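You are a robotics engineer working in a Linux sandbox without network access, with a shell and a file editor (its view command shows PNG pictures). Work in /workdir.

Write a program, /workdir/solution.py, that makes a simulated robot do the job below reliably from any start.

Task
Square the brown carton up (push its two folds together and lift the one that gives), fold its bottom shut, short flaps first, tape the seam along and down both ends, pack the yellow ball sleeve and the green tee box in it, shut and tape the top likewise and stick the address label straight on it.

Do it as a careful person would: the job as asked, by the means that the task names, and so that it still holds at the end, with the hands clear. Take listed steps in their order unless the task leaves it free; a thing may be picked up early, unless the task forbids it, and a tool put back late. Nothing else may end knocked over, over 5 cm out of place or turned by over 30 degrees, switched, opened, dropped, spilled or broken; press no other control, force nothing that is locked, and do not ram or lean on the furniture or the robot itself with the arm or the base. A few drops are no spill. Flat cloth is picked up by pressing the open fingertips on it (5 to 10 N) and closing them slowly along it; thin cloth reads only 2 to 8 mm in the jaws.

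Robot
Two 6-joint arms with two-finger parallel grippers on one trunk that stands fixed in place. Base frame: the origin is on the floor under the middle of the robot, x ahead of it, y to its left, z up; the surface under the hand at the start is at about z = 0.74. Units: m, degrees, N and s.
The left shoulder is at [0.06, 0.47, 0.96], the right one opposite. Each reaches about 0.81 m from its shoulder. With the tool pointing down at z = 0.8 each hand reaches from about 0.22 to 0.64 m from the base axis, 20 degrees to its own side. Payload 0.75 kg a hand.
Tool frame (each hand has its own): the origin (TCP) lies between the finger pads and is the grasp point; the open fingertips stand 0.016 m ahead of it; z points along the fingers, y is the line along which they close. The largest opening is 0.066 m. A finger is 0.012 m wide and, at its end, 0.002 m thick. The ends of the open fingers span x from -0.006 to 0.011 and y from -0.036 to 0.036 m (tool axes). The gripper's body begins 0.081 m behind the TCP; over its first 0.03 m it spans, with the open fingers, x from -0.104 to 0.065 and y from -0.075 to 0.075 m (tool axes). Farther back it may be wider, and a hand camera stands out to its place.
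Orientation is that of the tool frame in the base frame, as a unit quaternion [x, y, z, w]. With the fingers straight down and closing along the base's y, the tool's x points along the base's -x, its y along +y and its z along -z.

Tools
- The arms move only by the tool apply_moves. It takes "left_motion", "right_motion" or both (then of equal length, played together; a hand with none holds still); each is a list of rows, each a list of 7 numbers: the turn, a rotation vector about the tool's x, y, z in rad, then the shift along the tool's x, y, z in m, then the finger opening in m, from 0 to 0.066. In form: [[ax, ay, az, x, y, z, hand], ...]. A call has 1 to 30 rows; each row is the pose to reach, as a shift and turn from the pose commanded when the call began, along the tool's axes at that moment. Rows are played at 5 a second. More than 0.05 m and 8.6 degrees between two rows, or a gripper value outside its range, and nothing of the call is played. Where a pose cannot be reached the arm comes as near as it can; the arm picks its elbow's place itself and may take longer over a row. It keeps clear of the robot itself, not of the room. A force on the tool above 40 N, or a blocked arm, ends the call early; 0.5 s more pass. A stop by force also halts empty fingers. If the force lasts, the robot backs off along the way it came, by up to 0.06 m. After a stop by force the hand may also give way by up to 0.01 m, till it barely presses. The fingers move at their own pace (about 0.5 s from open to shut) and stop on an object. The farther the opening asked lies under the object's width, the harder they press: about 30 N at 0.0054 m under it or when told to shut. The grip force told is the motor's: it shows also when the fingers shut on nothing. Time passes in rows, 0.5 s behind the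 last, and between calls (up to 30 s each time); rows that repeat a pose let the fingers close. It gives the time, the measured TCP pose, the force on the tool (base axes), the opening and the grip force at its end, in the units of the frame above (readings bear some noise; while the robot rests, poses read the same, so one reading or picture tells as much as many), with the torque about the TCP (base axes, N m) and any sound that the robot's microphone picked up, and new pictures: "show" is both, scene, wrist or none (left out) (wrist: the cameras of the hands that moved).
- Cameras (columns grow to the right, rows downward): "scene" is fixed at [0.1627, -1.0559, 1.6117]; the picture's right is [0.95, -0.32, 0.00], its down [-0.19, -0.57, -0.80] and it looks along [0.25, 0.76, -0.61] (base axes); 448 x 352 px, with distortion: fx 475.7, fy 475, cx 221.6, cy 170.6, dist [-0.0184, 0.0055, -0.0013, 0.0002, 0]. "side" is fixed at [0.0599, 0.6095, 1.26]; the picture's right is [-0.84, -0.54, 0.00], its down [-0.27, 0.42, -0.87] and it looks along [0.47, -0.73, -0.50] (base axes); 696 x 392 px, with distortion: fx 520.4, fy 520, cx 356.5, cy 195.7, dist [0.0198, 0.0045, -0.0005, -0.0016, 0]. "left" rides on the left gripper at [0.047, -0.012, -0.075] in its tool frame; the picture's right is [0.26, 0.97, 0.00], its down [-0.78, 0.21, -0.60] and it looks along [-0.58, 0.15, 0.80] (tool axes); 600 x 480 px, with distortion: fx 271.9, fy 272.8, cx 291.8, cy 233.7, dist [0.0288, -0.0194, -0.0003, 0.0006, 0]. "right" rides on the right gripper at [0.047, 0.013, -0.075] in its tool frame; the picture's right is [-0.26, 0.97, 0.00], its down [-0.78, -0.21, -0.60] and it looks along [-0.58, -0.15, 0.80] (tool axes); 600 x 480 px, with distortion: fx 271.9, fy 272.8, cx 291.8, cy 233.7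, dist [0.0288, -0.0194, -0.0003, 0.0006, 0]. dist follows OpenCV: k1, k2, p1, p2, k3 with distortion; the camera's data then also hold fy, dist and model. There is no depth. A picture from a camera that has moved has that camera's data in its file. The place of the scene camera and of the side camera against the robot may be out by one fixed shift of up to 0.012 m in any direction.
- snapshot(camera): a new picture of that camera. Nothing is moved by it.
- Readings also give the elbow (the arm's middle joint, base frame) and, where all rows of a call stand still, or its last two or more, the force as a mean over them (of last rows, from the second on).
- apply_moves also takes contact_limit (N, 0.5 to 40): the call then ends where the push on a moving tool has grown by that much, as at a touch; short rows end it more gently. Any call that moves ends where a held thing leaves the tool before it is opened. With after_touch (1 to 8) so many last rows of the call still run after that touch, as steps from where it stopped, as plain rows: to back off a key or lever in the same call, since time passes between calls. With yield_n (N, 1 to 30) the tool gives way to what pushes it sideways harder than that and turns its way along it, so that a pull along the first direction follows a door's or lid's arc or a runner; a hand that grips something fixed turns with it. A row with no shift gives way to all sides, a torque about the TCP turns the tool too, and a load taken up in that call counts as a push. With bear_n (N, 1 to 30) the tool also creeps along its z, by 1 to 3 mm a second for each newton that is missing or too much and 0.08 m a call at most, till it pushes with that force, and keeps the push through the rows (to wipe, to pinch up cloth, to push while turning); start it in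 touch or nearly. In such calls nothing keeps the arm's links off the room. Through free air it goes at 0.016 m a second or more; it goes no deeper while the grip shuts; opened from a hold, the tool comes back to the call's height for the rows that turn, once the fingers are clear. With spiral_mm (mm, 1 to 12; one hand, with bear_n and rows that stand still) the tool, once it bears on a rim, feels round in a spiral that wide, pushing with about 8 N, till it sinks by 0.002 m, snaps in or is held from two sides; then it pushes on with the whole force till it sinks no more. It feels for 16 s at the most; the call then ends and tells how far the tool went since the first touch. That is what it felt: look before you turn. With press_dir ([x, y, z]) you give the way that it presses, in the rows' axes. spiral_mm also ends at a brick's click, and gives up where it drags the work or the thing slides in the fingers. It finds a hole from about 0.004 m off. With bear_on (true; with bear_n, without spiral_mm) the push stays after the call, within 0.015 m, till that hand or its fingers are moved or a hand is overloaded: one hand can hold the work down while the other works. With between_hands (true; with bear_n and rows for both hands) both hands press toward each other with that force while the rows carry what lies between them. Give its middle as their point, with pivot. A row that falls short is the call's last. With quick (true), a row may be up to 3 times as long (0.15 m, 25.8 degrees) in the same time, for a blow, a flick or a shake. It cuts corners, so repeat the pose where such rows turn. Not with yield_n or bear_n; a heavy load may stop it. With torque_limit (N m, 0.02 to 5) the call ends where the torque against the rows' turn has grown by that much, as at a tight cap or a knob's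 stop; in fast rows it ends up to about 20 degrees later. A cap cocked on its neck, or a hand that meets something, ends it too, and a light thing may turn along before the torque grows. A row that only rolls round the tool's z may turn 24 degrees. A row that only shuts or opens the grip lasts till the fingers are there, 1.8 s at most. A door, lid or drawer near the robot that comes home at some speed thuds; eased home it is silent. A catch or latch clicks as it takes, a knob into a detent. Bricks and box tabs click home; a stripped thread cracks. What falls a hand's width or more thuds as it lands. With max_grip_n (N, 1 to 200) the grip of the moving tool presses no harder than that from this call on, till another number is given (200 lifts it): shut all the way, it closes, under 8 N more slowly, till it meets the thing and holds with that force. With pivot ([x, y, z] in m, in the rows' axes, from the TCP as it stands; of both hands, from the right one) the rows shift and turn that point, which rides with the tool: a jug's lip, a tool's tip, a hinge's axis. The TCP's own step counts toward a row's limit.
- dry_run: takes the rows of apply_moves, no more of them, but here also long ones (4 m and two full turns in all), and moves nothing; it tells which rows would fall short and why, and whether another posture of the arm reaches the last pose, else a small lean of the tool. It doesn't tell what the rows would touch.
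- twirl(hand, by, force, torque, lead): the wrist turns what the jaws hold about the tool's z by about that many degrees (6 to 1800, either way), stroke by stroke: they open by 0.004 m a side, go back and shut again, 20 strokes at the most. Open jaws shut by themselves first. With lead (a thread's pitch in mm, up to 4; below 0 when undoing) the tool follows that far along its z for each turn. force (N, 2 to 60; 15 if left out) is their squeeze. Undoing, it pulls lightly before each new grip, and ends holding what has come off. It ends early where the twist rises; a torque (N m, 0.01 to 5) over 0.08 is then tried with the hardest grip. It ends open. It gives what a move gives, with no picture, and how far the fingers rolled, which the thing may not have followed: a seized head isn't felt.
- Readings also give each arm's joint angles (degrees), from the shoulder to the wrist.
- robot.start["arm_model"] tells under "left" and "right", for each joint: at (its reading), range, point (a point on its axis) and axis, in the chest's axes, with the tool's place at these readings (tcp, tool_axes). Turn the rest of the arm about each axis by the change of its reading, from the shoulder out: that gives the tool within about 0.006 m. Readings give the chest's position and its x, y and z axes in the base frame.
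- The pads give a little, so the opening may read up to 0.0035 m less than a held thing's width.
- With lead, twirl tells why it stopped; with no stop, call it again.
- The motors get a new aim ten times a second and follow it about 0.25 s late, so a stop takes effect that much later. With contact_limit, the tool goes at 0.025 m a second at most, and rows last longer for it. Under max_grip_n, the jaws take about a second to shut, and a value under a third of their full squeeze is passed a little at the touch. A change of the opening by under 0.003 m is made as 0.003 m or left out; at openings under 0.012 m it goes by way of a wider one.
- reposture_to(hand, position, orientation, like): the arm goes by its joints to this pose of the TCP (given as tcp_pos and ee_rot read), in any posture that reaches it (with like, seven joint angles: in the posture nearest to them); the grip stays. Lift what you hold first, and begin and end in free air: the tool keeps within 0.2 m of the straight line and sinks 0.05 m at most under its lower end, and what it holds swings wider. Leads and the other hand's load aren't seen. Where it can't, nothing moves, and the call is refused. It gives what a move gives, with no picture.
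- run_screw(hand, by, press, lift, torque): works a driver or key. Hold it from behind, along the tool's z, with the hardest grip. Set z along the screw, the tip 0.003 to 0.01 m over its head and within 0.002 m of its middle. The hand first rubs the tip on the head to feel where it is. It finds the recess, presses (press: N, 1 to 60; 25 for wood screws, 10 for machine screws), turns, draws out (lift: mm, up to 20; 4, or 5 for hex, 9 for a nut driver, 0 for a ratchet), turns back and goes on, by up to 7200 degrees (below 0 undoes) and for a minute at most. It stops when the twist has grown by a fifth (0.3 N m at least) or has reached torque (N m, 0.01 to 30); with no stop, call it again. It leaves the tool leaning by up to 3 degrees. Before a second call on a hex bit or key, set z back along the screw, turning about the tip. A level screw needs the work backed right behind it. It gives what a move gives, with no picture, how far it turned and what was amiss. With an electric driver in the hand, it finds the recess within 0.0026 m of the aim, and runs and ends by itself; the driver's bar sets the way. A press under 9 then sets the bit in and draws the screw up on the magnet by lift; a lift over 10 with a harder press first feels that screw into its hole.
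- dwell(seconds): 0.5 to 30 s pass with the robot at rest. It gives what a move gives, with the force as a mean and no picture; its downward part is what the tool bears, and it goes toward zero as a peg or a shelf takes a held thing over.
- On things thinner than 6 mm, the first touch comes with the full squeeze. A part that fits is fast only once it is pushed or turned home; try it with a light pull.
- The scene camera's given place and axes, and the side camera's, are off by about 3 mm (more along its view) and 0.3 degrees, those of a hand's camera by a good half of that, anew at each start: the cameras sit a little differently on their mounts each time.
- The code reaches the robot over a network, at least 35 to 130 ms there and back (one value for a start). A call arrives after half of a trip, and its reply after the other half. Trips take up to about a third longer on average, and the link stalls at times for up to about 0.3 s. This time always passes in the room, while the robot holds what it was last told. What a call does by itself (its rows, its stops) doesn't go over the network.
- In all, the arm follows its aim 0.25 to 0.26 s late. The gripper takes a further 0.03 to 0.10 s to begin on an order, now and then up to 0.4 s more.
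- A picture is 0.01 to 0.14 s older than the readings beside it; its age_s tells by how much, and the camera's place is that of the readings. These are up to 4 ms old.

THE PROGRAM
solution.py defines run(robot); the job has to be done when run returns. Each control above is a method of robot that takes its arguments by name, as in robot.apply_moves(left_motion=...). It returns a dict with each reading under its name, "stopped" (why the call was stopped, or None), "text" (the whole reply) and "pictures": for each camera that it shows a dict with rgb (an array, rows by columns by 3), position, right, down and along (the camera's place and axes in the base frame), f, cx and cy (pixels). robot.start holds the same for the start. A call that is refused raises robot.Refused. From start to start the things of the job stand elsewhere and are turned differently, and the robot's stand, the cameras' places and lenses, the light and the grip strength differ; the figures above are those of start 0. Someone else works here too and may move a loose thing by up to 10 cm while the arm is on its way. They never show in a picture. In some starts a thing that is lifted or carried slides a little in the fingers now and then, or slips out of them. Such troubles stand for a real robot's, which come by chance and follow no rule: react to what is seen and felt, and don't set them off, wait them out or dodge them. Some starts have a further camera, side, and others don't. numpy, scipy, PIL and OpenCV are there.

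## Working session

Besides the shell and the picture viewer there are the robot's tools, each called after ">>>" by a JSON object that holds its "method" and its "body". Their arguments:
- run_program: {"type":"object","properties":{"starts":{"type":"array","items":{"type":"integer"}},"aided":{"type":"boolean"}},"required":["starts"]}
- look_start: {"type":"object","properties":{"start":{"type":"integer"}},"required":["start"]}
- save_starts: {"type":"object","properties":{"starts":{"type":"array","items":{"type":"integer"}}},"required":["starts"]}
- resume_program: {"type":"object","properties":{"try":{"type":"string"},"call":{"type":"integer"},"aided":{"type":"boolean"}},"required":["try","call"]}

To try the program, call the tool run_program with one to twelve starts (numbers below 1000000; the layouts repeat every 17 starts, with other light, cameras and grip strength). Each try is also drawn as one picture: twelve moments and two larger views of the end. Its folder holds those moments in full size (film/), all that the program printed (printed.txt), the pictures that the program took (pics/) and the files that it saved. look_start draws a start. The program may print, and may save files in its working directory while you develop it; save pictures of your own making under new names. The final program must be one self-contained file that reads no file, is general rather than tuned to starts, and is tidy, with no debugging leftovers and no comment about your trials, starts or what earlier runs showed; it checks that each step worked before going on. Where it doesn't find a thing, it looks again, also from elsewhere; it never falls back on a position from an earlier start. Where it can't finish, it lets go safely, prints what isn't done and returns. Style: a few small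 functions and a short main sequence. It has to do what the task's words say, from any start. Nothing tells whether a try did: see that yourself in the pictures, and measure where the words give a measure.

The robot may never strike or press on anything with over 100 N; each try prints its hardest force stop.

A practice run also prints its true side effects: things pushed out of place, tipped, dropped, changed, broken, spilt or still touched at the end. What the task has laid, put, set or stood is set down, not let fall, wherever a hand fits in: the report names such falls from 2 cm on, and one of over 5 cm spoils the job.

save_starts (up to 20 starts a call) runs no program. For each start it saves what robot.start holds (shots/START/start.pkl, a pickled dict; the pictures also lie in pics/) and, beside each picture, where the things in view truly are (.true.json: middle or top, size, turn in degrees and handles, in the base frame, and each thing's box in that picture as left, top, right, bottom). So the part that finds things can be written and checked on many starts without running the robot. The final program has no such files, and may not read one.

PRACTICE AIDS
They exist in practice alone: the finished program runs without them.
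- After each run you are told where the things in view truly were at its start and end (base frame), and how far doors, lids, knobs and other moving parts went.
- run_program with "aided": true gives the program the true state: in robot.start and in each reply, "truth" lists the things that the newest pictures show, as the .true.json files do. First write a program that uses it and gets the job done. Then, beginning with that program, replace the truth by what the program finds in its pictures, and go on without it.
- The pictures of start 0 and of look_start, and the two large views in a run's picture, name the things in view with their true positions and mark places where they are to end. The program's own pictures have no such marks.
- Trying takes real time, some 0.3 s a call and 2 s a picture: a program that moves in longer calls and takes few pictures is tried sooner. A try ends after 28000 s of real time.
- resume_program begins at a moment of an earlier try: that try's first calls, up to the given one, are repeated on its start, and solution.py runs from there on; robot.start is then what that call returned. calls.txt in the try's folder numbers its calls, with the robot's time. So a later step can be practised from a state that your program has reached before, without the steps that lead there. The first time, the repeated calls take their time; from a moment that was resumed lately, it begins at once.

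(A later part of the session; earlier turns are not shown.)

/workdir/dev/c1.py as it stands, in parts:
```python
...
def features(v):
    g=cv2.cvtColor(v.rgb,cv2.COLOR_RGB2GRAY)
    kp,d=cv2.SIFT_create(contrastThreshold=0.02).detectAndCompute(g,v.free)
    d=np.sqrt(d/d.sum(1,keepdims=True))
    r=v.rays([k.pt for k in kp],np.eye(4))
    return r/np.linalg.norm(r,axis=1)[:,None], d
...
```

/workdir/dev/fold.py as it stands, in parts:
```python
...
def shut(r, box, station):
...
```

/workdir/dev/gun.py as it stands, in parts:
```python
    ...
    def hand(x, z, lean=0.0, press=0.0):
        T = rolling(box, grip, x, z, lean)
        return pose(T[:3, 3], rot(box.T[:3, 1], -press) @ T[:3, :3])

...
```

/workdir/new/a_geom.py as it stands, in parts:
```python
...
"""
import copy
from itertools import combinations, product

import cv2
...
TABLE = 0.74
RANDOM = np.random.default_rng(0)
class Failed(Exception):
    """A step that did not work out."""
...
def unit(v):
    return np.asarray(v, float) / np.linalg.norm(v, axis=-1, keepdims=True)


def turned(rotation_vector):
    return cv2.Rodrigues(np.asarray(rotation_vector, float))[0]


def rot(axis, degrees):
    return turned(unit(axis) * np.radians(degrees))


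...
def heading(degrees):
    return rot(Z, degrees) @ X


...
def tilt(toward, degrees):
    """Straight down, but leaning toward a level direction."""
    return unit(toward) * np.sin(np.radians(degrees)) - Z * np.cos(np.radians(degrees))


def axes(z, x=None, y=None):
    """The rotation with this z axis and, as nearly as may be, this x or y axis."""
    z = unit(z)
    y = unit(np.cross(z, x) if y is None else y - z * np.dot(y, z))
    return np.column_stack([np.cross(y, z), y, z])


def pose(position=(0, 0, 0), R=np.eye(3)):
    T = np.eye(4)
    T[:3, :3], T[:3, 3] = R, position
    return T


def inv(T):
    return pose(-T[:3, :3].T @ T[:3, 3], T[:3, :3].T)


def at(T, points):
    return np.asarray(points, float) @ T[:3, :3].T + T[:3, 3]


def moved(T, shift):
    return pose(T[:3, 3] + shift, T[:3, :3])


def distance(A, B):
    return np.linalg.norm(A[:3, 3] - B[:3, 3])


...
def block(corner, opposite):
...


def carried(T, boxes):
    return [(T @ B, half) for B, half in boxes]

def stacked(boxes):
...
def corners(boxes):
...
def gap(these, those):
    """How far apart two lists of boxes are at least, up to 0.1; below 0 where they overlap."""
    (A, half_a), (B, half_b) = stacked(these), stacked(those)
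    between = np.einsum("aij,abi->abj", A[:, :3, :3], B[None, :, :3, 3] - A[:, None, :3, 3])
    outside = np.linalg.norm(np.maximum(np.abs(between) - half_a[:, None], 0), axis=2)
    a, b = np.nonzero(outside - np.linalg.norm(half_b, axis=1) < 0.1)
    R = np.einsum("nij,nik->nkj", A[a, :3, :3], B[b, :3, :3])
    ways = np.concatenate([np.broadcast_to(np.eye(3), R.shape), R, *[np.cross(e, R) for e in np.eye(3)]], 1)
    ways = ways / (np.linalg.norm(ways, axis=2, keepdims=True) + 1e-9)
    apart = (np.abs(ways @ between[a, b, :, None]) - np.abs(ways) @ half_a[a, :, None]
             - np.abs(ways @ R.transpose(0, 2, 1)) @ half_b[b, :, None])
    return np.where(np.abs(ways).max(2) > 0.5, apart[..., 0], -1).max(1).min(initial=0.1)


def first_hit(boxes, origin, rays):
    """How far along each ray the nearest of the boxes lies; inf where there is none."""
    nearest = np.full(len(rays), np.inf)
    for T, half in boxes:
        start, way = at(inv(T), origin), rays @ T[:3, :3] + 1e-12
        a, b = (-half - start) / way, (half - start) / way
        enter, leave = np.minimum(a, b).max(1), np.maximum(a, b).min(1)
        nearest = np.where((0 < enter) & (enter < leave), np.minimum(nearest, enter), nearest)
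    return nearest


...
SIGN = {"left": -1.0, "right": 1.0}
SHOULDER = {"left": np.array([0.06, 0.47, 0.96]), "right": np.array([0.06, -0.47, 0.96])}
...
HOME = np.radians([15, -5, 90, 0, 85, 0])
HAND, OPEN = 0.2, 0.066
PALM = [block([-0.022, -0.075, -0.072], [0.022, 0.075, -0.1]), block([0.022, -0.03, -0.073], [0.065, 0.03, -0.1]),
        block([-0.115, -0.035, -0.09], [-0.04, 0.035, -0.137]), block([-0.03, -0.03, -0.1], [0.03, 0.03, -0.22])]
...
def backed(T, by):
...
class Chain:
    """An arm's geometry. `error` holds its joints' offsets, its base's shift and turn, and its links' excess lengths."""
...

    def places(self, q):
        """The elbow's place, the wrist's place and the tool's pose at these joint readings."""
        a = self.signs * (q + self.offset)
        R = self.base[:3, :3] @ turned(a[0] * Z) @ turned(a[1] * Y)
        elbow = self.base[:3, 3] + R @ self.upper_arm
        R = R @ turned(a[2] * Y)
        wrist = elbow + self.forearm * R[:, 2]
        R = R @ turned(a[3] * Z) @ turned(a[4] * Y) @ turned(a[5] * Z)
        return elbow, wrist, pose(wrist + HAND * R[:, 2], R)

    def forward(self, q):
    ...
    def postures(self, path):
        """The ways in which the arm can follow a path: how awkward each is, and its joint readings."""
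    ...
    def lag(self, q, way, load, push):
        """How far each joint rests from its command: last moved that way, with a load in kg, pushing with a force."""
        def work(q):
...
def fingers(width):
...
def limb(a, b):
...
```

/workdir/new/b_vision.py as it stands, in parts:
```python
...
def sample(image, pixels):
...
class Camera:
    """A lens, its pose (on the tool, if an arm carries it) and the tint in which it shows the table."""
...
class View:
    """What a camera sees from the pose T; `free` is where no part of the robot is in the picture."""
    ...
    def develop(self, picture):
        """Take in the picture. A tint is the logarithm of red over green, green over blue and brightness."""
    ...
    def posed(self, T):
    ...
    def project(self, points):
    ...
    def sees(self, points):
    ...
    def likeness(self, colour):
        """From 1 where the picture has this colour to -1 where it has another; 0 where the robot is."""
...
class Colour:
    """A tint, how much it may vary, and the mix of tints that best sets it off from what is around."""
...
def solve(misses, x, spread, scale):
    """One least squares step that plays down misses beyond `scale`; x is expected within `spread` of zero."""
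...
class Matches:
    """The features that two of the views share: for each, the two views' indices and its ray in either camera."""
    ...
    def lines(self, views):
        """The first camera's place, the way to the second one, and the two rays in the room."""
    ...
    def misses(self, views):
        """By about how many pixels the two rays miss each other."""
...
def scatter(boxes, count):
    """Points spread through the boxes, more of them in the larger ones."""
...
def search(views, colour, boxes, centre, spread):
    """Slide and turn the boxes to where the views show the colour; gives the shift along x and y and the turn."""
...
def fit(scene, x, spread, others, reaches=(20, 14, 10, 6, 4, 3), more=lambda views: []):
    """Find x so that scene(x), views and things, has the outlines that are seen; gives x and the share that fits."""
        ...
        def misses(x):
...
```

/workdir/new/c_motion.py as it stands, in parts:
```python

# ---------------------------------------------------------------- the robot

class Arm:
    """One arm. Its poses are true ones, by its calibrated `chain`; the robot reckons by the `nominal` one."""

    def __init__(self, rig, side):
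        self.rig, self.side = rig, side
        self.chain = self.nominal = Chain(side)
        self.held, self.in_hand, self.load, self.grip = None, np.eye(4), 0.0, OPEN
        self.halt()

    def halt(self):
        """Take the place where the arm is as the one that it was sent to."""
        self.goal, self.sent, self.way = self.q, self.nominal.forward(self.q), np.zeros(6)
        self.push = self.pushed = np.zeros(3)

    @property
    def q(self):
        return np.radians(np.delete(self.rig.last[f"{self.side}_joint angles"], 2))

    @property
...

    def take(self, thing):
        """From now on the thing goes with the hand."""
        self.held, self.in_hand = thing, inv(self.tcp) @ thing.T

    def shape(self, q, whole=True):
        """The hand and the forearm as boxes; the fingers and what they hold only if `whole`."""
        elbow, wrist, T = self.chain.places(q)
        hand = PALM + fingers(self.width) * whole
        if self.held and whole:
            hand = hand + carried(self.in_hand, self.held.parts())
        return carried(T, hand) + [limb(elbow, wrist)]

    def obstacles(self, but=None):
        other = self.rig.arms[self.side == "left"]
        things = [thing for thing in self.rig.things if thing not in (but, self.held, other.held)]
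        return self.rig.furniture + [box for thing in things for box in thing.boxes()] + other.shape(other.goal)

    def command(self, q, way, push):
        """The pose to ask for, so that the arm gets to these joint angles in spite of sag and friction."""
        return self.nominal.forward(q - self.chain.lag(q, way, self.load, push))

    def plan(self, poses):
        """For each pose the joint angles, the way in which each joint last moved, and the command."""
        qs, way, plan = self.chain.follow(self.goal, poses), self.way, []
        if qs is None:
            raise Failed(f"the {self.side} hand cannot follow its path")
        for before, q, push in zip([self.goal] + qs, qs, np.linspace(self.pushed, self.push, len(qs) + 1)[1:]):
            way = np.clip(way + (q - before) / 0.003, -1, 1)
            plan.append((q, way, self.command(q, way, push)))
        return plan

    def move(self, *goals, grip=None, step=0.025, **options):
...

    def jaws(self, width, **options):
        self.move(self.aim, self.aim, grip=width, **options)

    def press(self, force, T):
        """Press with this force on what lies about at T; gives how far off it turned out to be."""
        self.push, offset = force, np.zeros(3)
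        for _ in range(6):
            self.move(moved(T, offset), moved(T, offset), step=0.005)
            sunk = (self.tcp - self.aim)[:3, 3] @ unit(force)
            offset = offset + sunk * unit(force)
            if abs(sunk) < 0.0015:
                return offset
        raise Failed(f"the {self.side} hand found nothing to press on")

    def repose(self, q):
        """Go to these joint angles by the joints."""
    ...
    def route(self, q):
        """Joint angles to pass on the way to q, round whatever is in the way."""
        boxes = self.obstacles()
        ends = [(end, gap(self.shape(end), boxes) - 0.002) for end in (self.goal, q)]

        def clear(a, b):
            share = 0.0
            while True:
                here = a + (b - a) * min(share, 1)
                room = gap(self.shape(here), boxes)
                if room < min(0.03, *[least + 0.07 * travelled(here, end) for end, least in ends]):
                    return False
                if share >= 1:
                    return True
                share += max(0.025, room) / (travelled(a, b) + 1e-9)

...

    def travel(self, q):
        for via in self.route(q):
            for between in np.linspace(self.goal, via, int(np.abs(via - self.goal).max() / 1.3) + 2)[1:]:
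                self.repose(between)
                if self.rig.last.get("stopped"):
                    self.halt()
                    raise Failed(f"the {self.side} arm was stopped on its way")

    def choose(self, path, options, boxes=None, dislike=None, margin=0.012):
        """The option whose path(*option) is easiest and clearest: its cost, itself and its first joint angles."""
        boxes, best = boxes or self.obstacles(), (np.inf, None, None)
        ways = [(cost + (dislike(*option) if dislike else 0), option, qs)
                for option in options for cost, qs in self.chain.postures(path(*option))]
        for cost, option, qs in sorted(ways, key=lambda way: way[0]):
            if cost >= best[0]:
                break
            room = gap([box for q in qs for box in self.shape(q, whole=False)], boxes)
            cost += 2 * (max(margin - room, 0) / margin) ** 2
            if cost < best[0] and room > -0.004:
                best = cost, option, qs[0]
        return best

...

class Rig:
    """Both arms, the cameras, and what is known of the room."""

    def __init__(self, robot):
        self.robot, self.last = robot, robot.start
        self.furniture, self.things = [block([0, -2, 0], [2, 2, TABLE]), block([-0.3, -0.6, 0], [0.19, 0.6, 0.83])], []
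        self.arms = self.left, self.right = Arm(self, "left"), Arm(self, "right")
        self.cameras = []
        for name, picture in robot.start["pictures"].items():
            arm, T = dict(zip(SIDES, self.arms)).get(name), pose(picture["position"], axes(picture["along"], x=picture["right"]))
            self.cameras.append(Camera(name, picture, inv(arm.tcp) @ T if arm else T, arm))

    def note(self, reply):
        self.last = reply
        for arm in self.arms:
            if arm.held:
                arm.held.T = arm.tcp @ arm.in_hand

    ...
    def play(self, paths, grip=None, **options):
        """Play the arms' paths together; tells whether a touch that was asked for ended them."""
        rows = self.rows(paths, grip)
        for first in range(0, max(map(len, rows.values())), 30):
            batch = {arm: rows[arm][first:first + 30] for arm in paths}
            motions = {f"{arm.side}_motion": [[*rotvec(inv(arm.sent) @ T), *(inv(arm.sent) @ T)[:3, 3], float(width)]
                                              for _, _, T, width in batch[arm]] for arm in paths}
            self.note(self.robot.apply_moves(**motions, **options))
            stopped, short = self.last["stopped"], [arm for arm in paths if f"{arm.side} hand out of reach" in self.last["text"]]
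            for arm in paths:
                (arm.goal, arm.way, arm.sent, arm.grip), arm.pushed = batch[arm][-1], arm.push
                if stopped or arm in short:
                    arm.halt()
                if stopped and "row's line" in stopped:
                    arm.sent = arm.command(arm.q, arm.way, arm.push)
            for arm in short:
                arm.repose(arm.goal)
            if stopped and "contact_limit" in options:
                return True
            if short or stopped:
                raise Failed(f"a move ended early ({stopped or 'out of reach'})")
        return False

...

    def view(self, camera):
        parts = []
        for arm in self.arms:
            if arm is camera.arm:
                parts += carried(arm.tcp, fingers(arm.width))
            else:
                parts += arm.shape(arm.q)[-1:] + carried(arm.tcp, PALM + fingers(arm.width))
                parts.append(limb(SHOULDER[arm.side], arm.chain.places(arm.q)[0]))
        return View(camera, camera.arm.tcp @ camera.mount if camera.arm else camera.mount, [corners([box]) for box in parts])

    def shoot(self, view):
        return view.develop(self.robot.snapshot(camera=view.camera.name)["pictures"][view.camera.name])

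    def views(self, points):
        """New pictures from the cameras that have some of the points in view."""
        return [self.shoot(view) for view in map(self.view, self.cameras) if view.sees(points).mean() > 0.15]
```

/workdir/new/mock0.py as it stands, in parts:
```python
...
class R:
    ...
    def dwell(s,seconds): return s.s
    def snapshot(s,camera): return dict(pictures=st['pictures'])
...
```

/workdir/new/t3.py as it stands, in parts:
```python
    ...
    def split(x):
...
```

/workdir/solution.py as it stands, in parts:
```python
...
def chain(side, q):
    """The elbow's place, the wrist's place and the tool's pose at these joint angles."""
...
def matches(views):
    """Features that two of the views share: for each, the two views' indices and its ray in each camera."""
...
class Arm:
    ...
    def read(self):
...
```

```bash
cd /workdir; grep -h -i "left the tool\|held thing" -r runs/*/log.txt runs/*/printed.txt runs/*/calls.txt 2>/dev/null | sort | uniq -c | cut -c1-300 | head; head -12 runs/070_start13/calls.txt | cut -c1-200; ls runs/070_start13; tail -30 runs/070_start13/log.txt | cut -c1-200; grep -A12 "^def tl" runs/070_start13/solution.py; sed -n '/^def run/,$p' runs/068_start13/solution.py | head -30
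```

```text
      1 STOP stopped in row 2 (left hand): the held thing left the tool; the commanded pose is now the measured o
      1 STOP stopped in row 2 (right hand): the held thing left the tool; the commanded pose is now the measured 
      1 STOP stopped in row 3 (left hand): the held thing left the tool; the commanded pose is now the measured one
      1 STOP stopped in row 3 (right hand): the held thing left the tool; the commanded pose is now the measured 
      1 STOP stopped in row 6 (left hand): the held thing left the tool; the commanded pose is now the measured o
      1 STOP stopped in row 6 (right hand): the held thing left the tool; the commanded pose is now the measured 
1 0.1 s snapshot
2 2.5 s reposture_to
3 3.9 s apply_moves
4 5.4 s apply_moves
5 6.8 s apply_moves
6 10.0 s apply_moves
7 11.4 s apply_moves
8 12.6 s apply_moves
9 14.2 s apply_moves
10 14.2 s snapshot
11 16.9 s reposture_to
12 18.4 s apply_moves
begin.txt
calls.txt
data.pkl
film
film.png
log.txt
pics
printed.txt
solution.py
 l pos [ 0.402 -0.052  0.887] err [-1. -1.  1.] [-0.  0.  0.] F [0. 0. 1.] w 0.0004 q [40. 57. 56. 74. 72. -9.]
0.02 [  8. -14.  13.] 360.0 17 [0.845, 0.873] []
 l pos [ 0.403 -0.046  0.874] err [-0. -1.  2.] [-0.  0.  0.] F [ 1. -1.  1.] w 0.0004 q [ 39.  57.  57.  74.  72. -12.]
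0.01 [  7. -14.   7.] 360.0 5 [0.845, 0.862] []
 l pos [ 0.403 -0.045  0.863] err [-1. -1.  1.] [ 0.  0. -0.] F [ 1. -0.  1.] w 0.0004 q [ 39.  58.  57.  74.  72. -13.]
0.005 [  7. -14.   5.] 360.0 3 [0.845, 0.858] []
 l pos [ 0.402 -0.044  0.858] err [-1. -1.  2.] [-0.  0. -0.] F [ 1. -2.  2.] w 0.0004 q [ 39.  59.  57.  75.  72. -13.]
choose right [25 -1] cost 0.05 room 24 [ 40.  16. 101.  24.  46. -57.]
travel right 0 2 [0.098 0.044]
pressed [  7. -14.   5.] 360.0 0 [0.845, 0.857] []
 l pos [ 0.403 -0.044  0.857] err [-1. -1.  1.] [-0.  0.  0.] F [ 0. -1.  3.] w 0.0004 q [ 39.  59.  58.  75.  72. -14.]
 r pos [ 0.381 -0.125  0.863] err [-1. -1.  0.] [ 0.  0. -0.] F [-2. -4. 15.] w 0.0239 q [ 40.  21. 105.  28.  39. -62.]
wiped [  6. -13.   5.] 360.0 0 [0.845, 0.857] []
 l pos [ 0.404 -0.043  0.857] err [1. 1. 1.] [-0.  0.  0.] F [-1.  1.  2.] w 0.0004 q [ 39.  59.  58.  75.  72. -14.]
 r pos [ 0.389 -0.116  0.863] err [ 5. -7. -0.] [-0. -0. -1.] F [-5. -8.  9.] w 0.0241 q [ 40.  23. 102.  26.  40. -60.]
open [  6. -13.   4.] 360.0 0 [0.845, 0.856] []
 l pos [ 0.404 -0.043  0.86 ] err [ 1.  0. -0.] [0. 0. 0.] F [ 6. -5. -3.] w 0.0086 q [ 39.  59.  58.  75.  72. -13.]
back [  5. -13.   0.] 360.0 0 [0.845, 0.847] []
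 l pos [ 0.407 -0.014  0.861] err [-0. -0.  0.] [-0.  0.  0.] F [ 7. -4. -3.] w 0.0086 q [ 36.  55.  65.  75.  73. -18.]
away [  5. -13.   0.] 360.0 0 [0.845, 0.847] []
 l pos [0.414 0.036 0.911] err [1. 0. 0.] [-0. -0. -0.] F [ 6. -3. -3.] w 0.0086 q [ 31.  45.  73.  72.  77. -18.]
wiped [-55. -11.   0.] 356.0 0 [0.845, 0.846] []
 l pos [0.413 0.037 0.911] err [-0.  1.  0.] [-0. -0. -0.] F [ 5. -3. -1.] w 0.0086 q [ 31.  45.  73.  72.  77. -18.]
 r pos [ 0.396 -0.055  0.863] err [ 5. -5. -0.] [-0. -0. -1.] F [-3. -6.  6.] w 0.0241 q [ 46.  30.  89.  21.  43. -50.]
done [-55. -11.  -1.] 356.0 0 [0.845, 0.846] []
 l pos [0.413 0.037 0.911] err [-1.  1.  1.] [-0. -0. -0.] F [ 4. -3. -3.] w 0.0086 q [ 31.  45.  74.  72.  77. -18.]
travel right 0 2 [0.048 0.098]
travel left 0 2 [0.045 0.098]
home [-55. -11.  -1.] 356.0 0 [0.845, 0.846] []
 l pos [0.414 0.375 1.093] err [0. 0. 0.] [-0.  0.  0.] F [ 5. -2.  2.] w 0.0086 q [15. -5. 90.  0. 85.  0.]
def tl(r, tag, P, cams=("side",)):
    for c in cams: r.picture(c)
    t = truth(r, "address label")
    print(tag, (at(inv(P), t["centre"]) * 1000).round(0), round(t["yaw"] + 90 - bearing(P[:3, 0]), 1), t["tilt"], t["foot_top_z"], [l for l in r.last["text"].splitlines() if "heard" in l]); rep(r.left)


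def run(robot):
    r = Rig(robot); known(r, 13)
    le, ri = r.arms
    ri.repose(ri.goal); le.repose(le.goal)
    box = tstand(r); r.world.pop("address label", None)
    G = on_label(20, 15, -1)
    le.cargo = carried(inv(G) @ pose(-0.015 * Z), [(np.eye(4), np.array([0.048, 0.03, 0.02]))])
def run(robot):
    r = Rig(robot); known(r, 13)
    le, ri = r.arms
    ri.repose(ri.goal); le.repose(le.goal)
    box = tstand(r)
    slide(r, box, -0.14 * Y)
    box = again(r, box)
    r.picture("scene"); t = truth(r, "address label")
    L = pose(t["centre"], rot(Z, t["yaw"] + 90)); r.world.pop("address label", None)
    o = le.begin(lambda *o: [L @ on_label(*o) @ pose(-0.05 * Z), L @ on_label(*o)], product((20,), (15,), (1, -1)))
    le.jaws(0.024); le.move(L @ on_label(*o), step=0.01); tl(r, "at", ("left", "side"))
    le.jaws(0); tl(r, "shut", ("left",))
    le.move(moved(le.aim, [-0.003, 0, 0.015]), step=0.004); tl(r, "up", ("left",))
    le.move(moved(le.aim, [-0.02, 0, 0.03]), step=0.006); tl(r, "up2", ("left", "side"))
    le.move(moved(le.aim, [-0.03, 0, 0.06]), step=0.01); tl(r, "up3", ("left", "side", "scene"))
    print(inv(le.tcp) @ L @ on_label(*o) @ inv(L))
```

```bash
cd /workdir/new && python3 - <<'EOF'
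import re
def sub(f, a, b, n=1):
    s = open(f).read(); assert s.count(a) >= 1, (f, a); open(f, 'w').write(s.replace(a, b) if n == 0 else s.replace(a, b, n))
sub('a_geom.py', "import copy\n", "import copy\nfrom contextlib import suppress\n")
sub('a_geom.py', '''def distance(A, B):''', '''def swung(T, R):
    return pose(T[:3, 3], R @ T[:3, :3])


def distance(A, B):''')
sub('a_geom.py', '''def first_hit(''', '''def lacking(room, wanted):
    """A cost for having less room than is wanted."""
    return (max(wanted - room, 0) / wanted) ** 2


def first_hit(''')
f = 'c_motion.py'
s = open(f).read()
a = s.index('class Arm:'); b = s.index('    def halt(self):')
s = s[:a] + '''class Arm:
    """One arm. The robot reckons by the `nominal` chain; true poses come from `chain`, which is the `calibrated` one,
    shifted by what the hand's camera last saw."""

    def __init__(self, rig, side):
        self.rig, self.side, self.camera = rig, side, None
        self.chain = self.calibrated = self.nominal = Chain(side)
        self.held, self.in_hand, self.origin, self.grip = None, None, None, OPEN
        self.halt()

''' + s[b:]
a = s.index('    def take(self, thing):'); b = s.index('    def plan(self, poses):')
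s = s[:a] + '''    def take(self, thing):
        """From now on the thing goes with the hand."""
        self.held, self.in_hand, self.origin, thing.floor = thing, inv(self.tcp) @ thing.T, thing.T, None

    def leave(self, T, floor=TABLE):
        """The thing that was held now rests about at T."""
        self.held.T, self.held.floor = T, floor
        self.held.grounded()
        self.held = None

    def body(self, q):
        elbow, wrist, T = self.chain.places(q)
        return carried(T, PALM) + [limb(elbow, wrist)]

    def front(self, q):
        load = carried(self.in_hand, self.held.parts()) if self.held else []
        return carried(self.chain.forward(q), fingers(self.width) + load)

    def obstacles(self, but=None):
        other = self.rig.arms[self.side == "left"]
        return self.rig.furniture + self.rig.boxes(but, self.held) + other.body(other.goal) + other.front(other.goal)

    def command(self, q, way, push):
        """The pose to ask for, so that the arm gets to these joint angles in spite of sag and friction."""
        return self.nominal.forward(q - self.chain.lag(q, way, self.held.mass if self.held else 0, push))

''' + s[b:]
a = s.index('    def jaws(self'); b = s.index('    def press(self')
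s = s[:a] + '''    def jaws(self, width, force=200):
        self.move(self.aim, self.aim, grip=width, max_grip_n=force)

    def grasp(self, T, force, least, most):
        """Go to T and shut the jaws there, on something of a thickness within these bounds."""
        self.move(T, step=0.012)
        self.jaws(0, force)
        if not least <= self.width <= most:
            raise Failed(f"the {self.side} hand missed its hold")

    def let_go(self, width=0.035):
        self.push = np.zeros(3)
        self.jaws(width)
        self.move(backed(self.aim, 0.06), step=0.015)

    def lift_off(self):
        self.push = np.zeros(3)
        self.move(moved(self.aim, 0.015 * Z), backed(moved(self.aim, 0.015 * Z), 0.04), step=0.008)

''' + s[b:]
s = s.replace('''        boxes = self.obstacles()
        ends = [(end, gap(self.shape(end), boxes) - 0.002) for end in (self.goal, q)]
''', '''        boxes = self.obstacles()
        ends = [(end, gap(self.body(end) + self.front(end), boxes) - 0.002) for end in (self.goal, q)]
''').replace("room = gap(self.shape(here), boxes)", "room = gap(self.body(here) + self.front(here), boxes)")
s = s.replace('''    def travel(self, q):
''', '''    def travel(self, q):
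        self.chain = self.calibrated
''')
a = s.index('    def choose(self'); b = s.index('class Rig:')
s = s[:a] + '''    def choose(self, path, options=((),), work=None, boxes=None, dislike=None, margin=0.012):
        """The option whose path(*option) is easiest and clearest: its cost, itself and its first joint angles.

        The hand keeps clear of the boxes; the fingers and what they hold keep clear of all things but the `work`."""
        boxes, others, best = boxes or self.obstacles(), self.rig.boxes(work, self.held), (np.inf, None, None)
        ways = [(cost + (dislike(*option) if dislike else 0), option, qs)
                for option in options for cost, qs in self.chain.postures(path(*option))]
        for cost, option, qs in sorted(ways, key=lambda way: way[0]):
            if cost >= best[0]:
                break
            room = min(gap([box for q in qs for box in self.body(q)], boxes),
                       gap([box for q in qs for box in self.front(q)], others))
            cost += 2 * lacking(room, margin)
            if cost < best[0] and room > -0.004:
                best = cost, option, qs[0]
        return best

    def begin(self, path, options=((),), work=None, width=None, look=True, **rules):
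        """Go to the start of the best path and give its option; choose anew if the work is seen to be elsewhere."""
        options = list(options)
        if width is not None and width != self.grip:
            self.jaws(width)
        for _ in range(4):
            _, option, q = self.choose(path, options, work, **rules)
            if option is None:
                raise Failed(f"the {self.side} hand has no room for its work")
            self.travel(q)
            if not (work and look):
                return option
            if self.rig.locate(work) < 0.015:
                self.move(path(*option)[0])
                return option
        raise Failed(f"the {work.name} does not stay in place")

    def watch(self, thing, around=80):
        """Go out of the way, to where the hand's camera looks at a thing from about this far round on its own side."""
        def path(azimuth, lean, away):
            toward = heading(SIGN[self.side] * azimuth)
            R = axes(tilt(toward, lean), x=-toward)
            return [pose(thing.T[:3, 3] - R @ at(self.camera.mount, away * unit([0, -0.25, 1])), R)]

        self.begin(path, product(range(-20, 121, 20), (-15, 0, 15), (0.42, 0.52, 0.65, 0.8)), margin=0.05,
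                   dislike=lambda azimuth, lean, away: abs(azimuth - around) / 100 + abs(lean) / 200 + 3 * away)


''' + s[b:]
s = s.replace('''            self.cameras.append(Camera(name, picture, inv(arm.tcp) @ T if arm else T, arm))
''', '''            self.cameras.append(Camera(name, picture, inv(arm.tcp) @ T if arm else T, arm))
            if arm:
                arm.camera = self.cameras[-1]

    def boxes(self, *but):
        return [box for thing in self.things if thing not in but for box in thing.boxes()]
''')
s = s.replace('''        self.furniture, self.things = [block([0, -2, 0], [2, 2, TABLE]), block([-0.3, -0.6, 0], [0.19, 0.6, 0.83])], []
''', '''        self.furniture, self.things = FURNITURE, []
''')
s = s.replace('''# ---------------------------------------------------------------- the robot

''', '''# ---------------------------------------------------------------- the robot

FURNITURE = [block([0, -2, 0], [2, 2, TABLE]), block([-0.3, -0.6, 0], [0.19, 0.6, 0.83])]


''')
s = s.replace('''            for arm in short:
                arm.repose(arm.goal)
            if stopped and "contact_limit" in options:
''', '''                if stopped and arm.held and f"({arm.side} hand): the held thing left" in stopped:
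                    arm.leave(pose(arm.held.T[:3, 3], arm.origin[:3, :3]))
            for arm in short:
                arm.repose(arm.goal)
            if stopped and "contact_limit" in options and "held thing left" not in stopped:
''')
a = s.index('    def view(self, camera):')
s = s[:a] + '''    def view(self, camera):
        parts = []
        for arm in self.arms:
            parts += carried(arm.tcp, fingers(arm.width))
            if arm is not camera.arm:
                parts += arm.body(arm.q) + [limb(SHOULDER[arm.side], arm.chain.places(arm.q)[0])]
        return View(camera, camera.arm.tcp @ camera.mount if camera.arm else camera.mount, [corners([box]) for box in parts])

    def shoot(self, view):
        return view.develop(self.robot.snapshot(camera=view.camera.name)["pictures"][view.camera.name])

    def views(self, points):
        """New pictures from the cameras that have some of the points in view."""
        self.note(self.robot.dwell(seconds=0.5))
        return [self.shoot(view) for view in map(self.view, self.cameras) if view.sees(points).mean() > 0.15]

    def locate(self, *things, reach=(0.12, 0.12, 0.5)):
        """Bring the poses of things, and those of the hands, up to date; gives how far off the first thing was."""
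        views, before = self.views(scatter(things[0].looks(), 60)), corners(things[0].boxes())
        for view, shifted in zip(views, sight(views, things, self.boxes(*things), reach)):
            if view.camera.arm:
                view.camera.arm.chain = view.camera.arm.chain.shifted((shifted.T - view.T)[:3, 3])
        for arm in self.arms:
            if arm.held in things:
                arm.in_hand = inv(arm.tcp) @ arm.held.T
        return np.linalg.norm(corners(things[0].boxes()) - before, axis=1).max()

    def shows(self, colour, points):
        """The share of the points at which the cameras see this colour."""
        votes = np.zeros(len(points))
        for view in self.views(points):
            free = first_hit(self.boxes(), view.T[:3, 3], points - view.T[:3, 3]) > 1
            votes += free * sample(view.likeness(colour), view.project(points))
        return np.mean(votes > 0)
'''
open(f, 'w').write(s)
sub('a_geom.py', '''    def places(self, q):''', '''    def shifted(self, by):
        other = copy.copy(self)
        other.base = moved(self.base, by)
        return other

    def places(self, q):''')
sub('a_geom.py', '''    (A, half_a), (B, half_b) = stacked(these), stacked(those)
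''', '''    if not those:
        return 0.1
    (A, half_a), (B, half_b) = stacked(these), stacked(those)
''')
EOF
cat > d_things.py <<'EOF'


# ---------------------------------------------------------------- the things of the job

BROWN = Colour((0.21, 0.3, -0.55), (0.11, 0.16, 0.8), (1, 1, 0))
YELLOW = Colour((0.02, 1.1, -0.35), (0.15, 0.55, 1), (0, 0.5, 0))
GREEN = Colour((-0.53, 0.26, -0.85), (0.35, 0.28, 1.2), (-1, 0, 0))
RED = Colour((0.7, 0.4, -0.8), (0.55, 0.8, 1), (0.5, 0.2, 0))
SLATE = Colour((-0.06, -0.11, -1.0), (0.1, 0.12, 0.7), (0, 0, -0.5))
WHITE = Colour((0, -0.02, 0.2), (0.08, 0.1, 0.5), (-0.5, -0.5, 0.4))
TAPE = Colour((0.42, 0.92, -0.55), (0.25, 0.38, 1.2), (0, 1, 0))
LENGTH, WIDTH, HEIGHT, FLAP, CARD = 0.21, 0.15, 0.101, 0.0755, 0.003
TOP = HEIGHT / 2 + CARD
LABEL = np.array([0.095, 0.06, 0.0004])
ROLLER, ROLLER_RADIUS = np.array([0.1415, -0.0505, 0]), 0.012

# How far a thing may be from where it is thought to be: three shifts, three turns, a carton's skew and four folds.
SLIDING = np.r_[0.02, 0.02, 0, 0, 0, 0.2, np.zeros(5)]
RACKING = SLIDING + np.r_[np.zeros(6), 8, np.zeros(4)]
FLAPPING = RACKING + np.r_[np.zeros(7), [6] * 4]
HELD = np.r_[[0.005] * 3, [0.06] * 3, np.zeros(5)]


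class Thing:
    """Something made of boxes, told by the colour of all but the `dull` ones. Unless held, it rests at height `floor`."""

    def __init__(self, name, colour, boxes, dull=(), mass=0.0):
        self.name, self.colour, self.bright, self.dull, self.mass = name, colour, list(boxes), list(dull), mass
        self.T, self.floor, self.spread = np.eye(4), TABLE, SLIDING

    def parts(self):
        return self.bright + self.dull

    def boxes(self):
        return carried(self.T, self.parts())

    def looks(self):
        return carried(self.T, self.bright)

    def grounded(self):
        if self.floor:
            self.T = moved(self.T, (self.floor - corners(self.boxes())[:, 2].min()) * Z)
        return self

    def placed(self, T, **changes):
        """A copy of it at another pose."""
        other = copy.copy(self)
        vars(other).update(changes, T=T)
        return other.grounded()

    def varied(self, x, **changes):
        return self.placed(swung(moved(self.T, x[:3]), turned(x[3:6])), **changes)


class Carton(Thing):
    """Its frame has x along the seam and z toward the upper flaps. Sides 0 and 1 are its ends (+x, -x), 2 and 3 its
    long sides (+y, -y). `skew` is the angle between its walls; a flap's fold is 0 when open and 90 when shut."""

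    def __init__(self):
        super().__init__("carton", BROWN, [])
        self.T, self.skew, self.upper, self.lower = pose(R=axes(-X, x=Y)), 2.0, np.zeros(4), np.zeros(4)

    def wall(self, side):
        """A frame at the middle of a wall's inner face, with x along it and y inward."""
        across = heading(self.skew)
        middle = (LENGTH * X, -LENGTH * X, WIDTH * across, -WIDTH * across)[side] / 2
        return pose(middle, rot(Z, (self.skew, self.skew + 180, 180, 0)[side]))

    def crease(self, side, fold=0.0, up=1):
        """A flap's frame, with x along its crease, z toward its end and y to its inner side."""
        return self.wall(side) @ pose(up * (HEIGHT / 2 - 0.004 * (side < 2)) * Z, rot(Y, 90 - 90 * up) @ rot(X, -fold))

    def flap(self, side, fold=None):
        """An upper flap's frame in the room."""
        return self.T @ self.crease(side, self.upper[side] if fold is None else fold)

    def parts(self, but=None):
        out = []
        for side, half in enumerate((WIDTH / 2, WIDTH / 2, LENGTH / 2, LENGTH / 2)):
            flap = [block([0.004 * (side < 2) - half, -CARD, 0], [half - 0.004 * (side < 2), 0, FLAP])]
            out += carried(self.wall(side), [block([-half, -CARD, -HEIGHT / 2], [half, 0, HEIGHT / 2])])
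            out += carried(self.crease(side, self.lower[side], -1), flap)
            out += carried(self.crease(side, self.upper[side]), flap * (side != but))
        return out

    def looks(self):
        return self.boxes()

    def varied(self, x):
        return super().varied(x, skew=self.skew + x[6], upper=self.upper + x[7:])

    def skewed(self, skew):
        """A copy with another skew, with side 2 where it is."""
        return self.placed(self.T @ pose(WIDTH / 2 * (heading(self.skew) - heading(skew))), skew=skew)


def cuboid(name, colour, *size):
    return Thing(name, colour, [(np.eye(4), np.array(size) / 2)])


def tape_gun():
    """Its frame has x from the handle to the head; it lies with z up."""
    roll = [(pose([0.036, 0.008, -0.001], rot(Z, a)), np.array([0.0505, 0.0135, 0.0235])) for a in range(0, 180, 30)]
    return Thing("tape gun", RED, [block([-0.1515, -0.0275, -0.014], [-0.027, -0.0085, 0.013]), *roll],
                 [block([0.06, -0.063, -0.029], [0.154, -0.02, 0.029])], mass=0.45)


def label_feeder():
    """Its frame is that of the label on it, with x from the label's free end to its far end."""
    return Thing("label feeder", WHITE, [(np.eye(4), LABEL / 2)], [block([-0.013, -0.059, -0.075], [0.095, 0.059, -0.001])])


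def refine(views, things, others, slack):
    """The views, shifted by about `slack` at most, and the things, varied, so that they fit; and the share that does."""
    def scene(x):
        changes, shifts = np.split(x, [len(SLIDING) * len(things)])
        return ([view.posed(moved(view.T, shift)) for view, shift in zip(views, shifts.reshape(-1, 3))],
                [thing.varied(change) for thing, change in zip(things, np.split(changes, len(things)))])

    spread = np.concatenate([thing.spread if thing.floor else HELD for thing in things] + [np.full(3 * len(views), slack)])
    x, share = fit(scene, np.zeros(len(spread)), spread, others)
    return *scene(x), share


def sight(views, things, others, reach, slack=0.003):
    """Fit the things to the views; if need be, the first is searched for within `reach`. Gives the shifted views."""
    shifted, seen, share = refine(views, things, others, slack)
    if share < 0.8 and things[0].floor:
        x = search(views, things[0].colour, things[0].looks(), things[0].T[:3, 3], np.array(reach))
        second = refine(views, [things[0].varied(np.r_[x[:2], 0, 0, 0, x[2], np.zeros(5)]), *things[1:]], others, slack)
        if second[2] > share + 0.05:
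            shifted, seen, share = second
    if share < 0.55:
        raise Failed(f"the {things[0].name} is not to be seen")
    for thing, better in zip(things, seen):
        vars(thing).update(vars(better))
    return shifted


# ---------------------------------------------------------------- looking round

SURVEY = {"left": [[0, 4, 77, 20, 105, 7], [10, 12, 112, 86, 57, 0], [60, -16, 146, 36, -27, 126], [70, 15, 69, -20, 62, 86],
                   [56, 48, 37, -30, 56, -64], [70, 31, 48, -25, 76, -122], [58, 12, 84, -21, 68, -93],
                   [20, 28, 100, -86, -57, -143], [50, 18, 128, 55, -48, -149], [39, 9, 132, -73, -43, 129],
                   [70, 21, 104, 83, -37, 52]],
          "right": [[-9, -13, 98, -13, 77, -114], [-11, 2, 95, 37, 72, -60], [68, -35, 139, -57, 59, -25],
                    [90, 16, 87, -64, 95, -88], [53, 46, 42, -51, 88, -56], [71, 20, 72, -34, 69, -149],
                    [48, -12, 109, -22, 63, -133], [66, 10, 132, 87, -63, 129], [9, 0, 141, -91, -58, 92],
                    [55, -14, 147, 86, -23, -140], [35, 13, 101, 42, 29, 153]]}
UNSEEN = [block([0.2, -1, 0.7], [1, 1, 0.83]), block([0.62, -0.6, 0.7], [1, 0.3, 1.02])]


def grid(xs, ys, z=TABLE):
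    return np.array([[x, y, z] for x in xs for y in ys])


def survey(rig):
    """Views from all round, each with the joint readings at which it was taken."""
    def shot(camera):
        rig.note(rig.robot.dwell(seconds=0.5))
        return rig.shoot(rig.view(camera)), camera.arm and camera.arm.q

    shots = []
    for arm in rig.arms:
        arm.travel(HOME)
    for arm in rig.arms:
        for q in SURVEY[arm.side]:
            arm.travel(np.radians(q + RANDOM.uniform(-2, 2, 6)))
            shots.append(shot(arm.camera))
        arm.travel(HOME)
    return shots + [shot(camera) for camera in rig.cameras]


class Calibration:
    """Finds the arms' and the cameras' errors from the shots of a survey."""

    def __init__(self, rig, shots):
        self.rig, self.shots, self.matches = rig, shots, Matches([view for view, _ in shots])
        arm = [0.045] * 6 + [0.003] * 3 + [0.006, 0.006, 0] + [0.002] * 2
        mounts = [np.array([3, 3, 5, 5, 5, 5]) * (0.0006 if camera.arm else 0.001) for camera in rig.cameras]
        self.spread = np.concatenate([arm, arm, [0.007] * 3, *mounts])
        self.x = np.zeros(len(self.spread))

    def chains(self, x):
        return {arm: Chain(arm.side, error) for arm, error in zip(self.rig.arms, (x[:14], x[14:28]))}

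    def mounts(self, x):
        return {camera: moved(camera.mount @ pose(error[:3], turned(error[3:])), x[28:31] * (not camera.arm))
                for camera, error in zip(self.rig.cameras, x[31:len(self.x)].reshape(-1, 6))}

    def views(self, x):
        chains, mounts = self.chains(x), self.mounts(x)
        return [view.posed((chains[view.camera.arm].forward(q) if view.camera.arm else np.eye(4)) @ mounts[view.camera])
                for view, q in self.shots]

    def roughly(self):
        """Make the views agree on their features."""
        for scale in (40, 28, 20, 14, 10, 7, 5, 3, 2, 1.5, 1, 1):
            self.x = solve(lambda x: self.matches.misses(self.views(x)), self.x, self.spread, scale)
        if len(self.matches.places(self.views(self.x))) < 300:
            raise Failed("the pictures have too little in common to calibrate the arms")
        return self.views(self.x)

    def finely(self, things):
        """Make them agree also on the outlines of things that lie on the table, and hand the result to the rig."""
        def scene(x):
            slid = zip(things, np.split(x[len(self.x):], len(things)))
            return self.views(x), [thing.varied(shift) for thing, shift in slid]

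        spread = np.r_[self.spread, np.tile(SLIDING, len(things))]
        x, _ = fit(scene, np.r_[self.x, np.zeros(len(spread) - len(self.x))], spread, [], (6, 4, 3), self.matches.misses)
        views, chains, mounts = self.views(x), self.chains(x), self.mounts(x)
        for arm in chains:
            arm.chain = arm.calibrated = chains[arm]
        for camera in mounts:
            camera.mount = mounts[camera]
        return views


def balance(camera, views):
    """Learn in which tint a camera shows the table."""
    top, own = grid(np.arange(0.36, 0.7, 0.01), np.arange(-0.6, 0.3, 0.01)), [v for v in views if v.camera is camera]
    tints = np.vstack([sample(view.tint, view.project(top))[view.sees(top)] for view in own])
    cast = np.median(tints[tints[:, 2] >= np.median(tints[:, 2])], 0)
    camera.white = camera.white + cast
    for view in own:
        view.tint -= cast


def anywhere(views, thing, turn=np.pi / 2):
    """Find a thing, wherever on the table it lies."""
    thing = thing.placed(pose([0.55, -0.1, 0], thing.T[:3, :3]))
    sight(views, [thing], [], (0.35, 0.8, turn), slack=0)
    return thing


def find_feeder(views):
    """Find the feeder by its dark body, and which way it faces by its label."""
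    body, feeder = anywhere(views, cuboid("label feeder", SLATE, 0.11, 0.116, 0.074)), label_feeder()
    ways = [feeder.placed(swung(body.T, rot(Z, a)) @ inv(feeder.dull[0][0])) for a in range(0, 360, 90)]
    _, (feeder,), share = max((refine(views, [way], [], 0) for way in ways), key=lambda result: result[2])
    if share < 0.55:
        raise Failed("the label is not to be seen")
    return feeder


def table_edge(views, lines):
    """Of lines of points at the table's height, the one that all the views show as an edge."""
    def sharpness(view):
        pixels, brightness = view.project(lines), view.tint[..., 2]
        out = unit(np.gradient(pixels, axis=1) @ [[0, -1], [1, 0]] + 1e-9)
        near, far = (np.abs(sample(brightness, pixels + k * out) - sample(brightness, pixels - k * out)) for k in (1.5, 5))
        return (np.minimum(near, np.minimum(far, 0.08)) * view.sees(lines)).sum(1)

    return lines[np.argmax(sum(map(sharpness, views)))]


def table_corner(views, taken):
    """Where the table's near edge and its left end meet; `taken` are points of things on it."""
    xs, ys = np.arange(0.18, taken[:, 0].min() - 0.004, 0.002), np.arange(taken[:, 1].max() + 0.004, 0.9, 0.002)
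    near = table_edge(views, np.array([grid([x], np.arange(-0.5, 0.25, 0.01)) for x in xs]))[0, 0]
    return near, table_edge(views, np.array([grid(near + np.arange(0.02, 0.4, 0.01), [y]) for y in ys]))[0, 1]


def clutter(points):
    """A box round the features that stand over the table."""
    points = points[np.all((points > [0.5, -0.8, 0.83]) & (points < [1.1, 0.6, 1.15]), 1)]
    cells, counts = np.unique(np.round(points / 0.02), axis=0, return_counts=True)
    solid = 0.02 * cells[counts >= 4]
    return [block(solid.min(0) * [1, 1, 0] - [0.06, 0.04, 0], solid.max(0) + 0.04)] if len(solid) else []


def look_round(rig):
    """Calibrate the arms and the cameras, and find the things, the table's edges and what else stands about."""
    rig.furniture = FURNITURE + UNSEEN
    calibration = Calibration(rig, survey(rig))
    views = calibration.roughly()
    for camera in rig.cameras:
        balance(camera, views)
    things = [anywhere(views, thing) for thing in (
        Carton(), cuboid("ball sleeve", YELLOW, 0.135, 0.046, 0.046), cuboid("tee box", GREEN, 0.095, 0.05, 0.03))]
    views = calibration.finely(things)
    things = [anywhere(views, thing) for thing in things] + [find_feeder(views), anywhere(views, tape_gun(), np.pi)]
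    rig.carton, rig.sleeve, rig.tees, rig.feeder, rig.gun = rig.things = things
    rig.near_edge, rig.left_end = table_corner(views, corners(rig.boxes()))
    rig.furniture = FURNITURE + clutter(calibration.matches.places(views))
EOF
```

```text
(no output)
```

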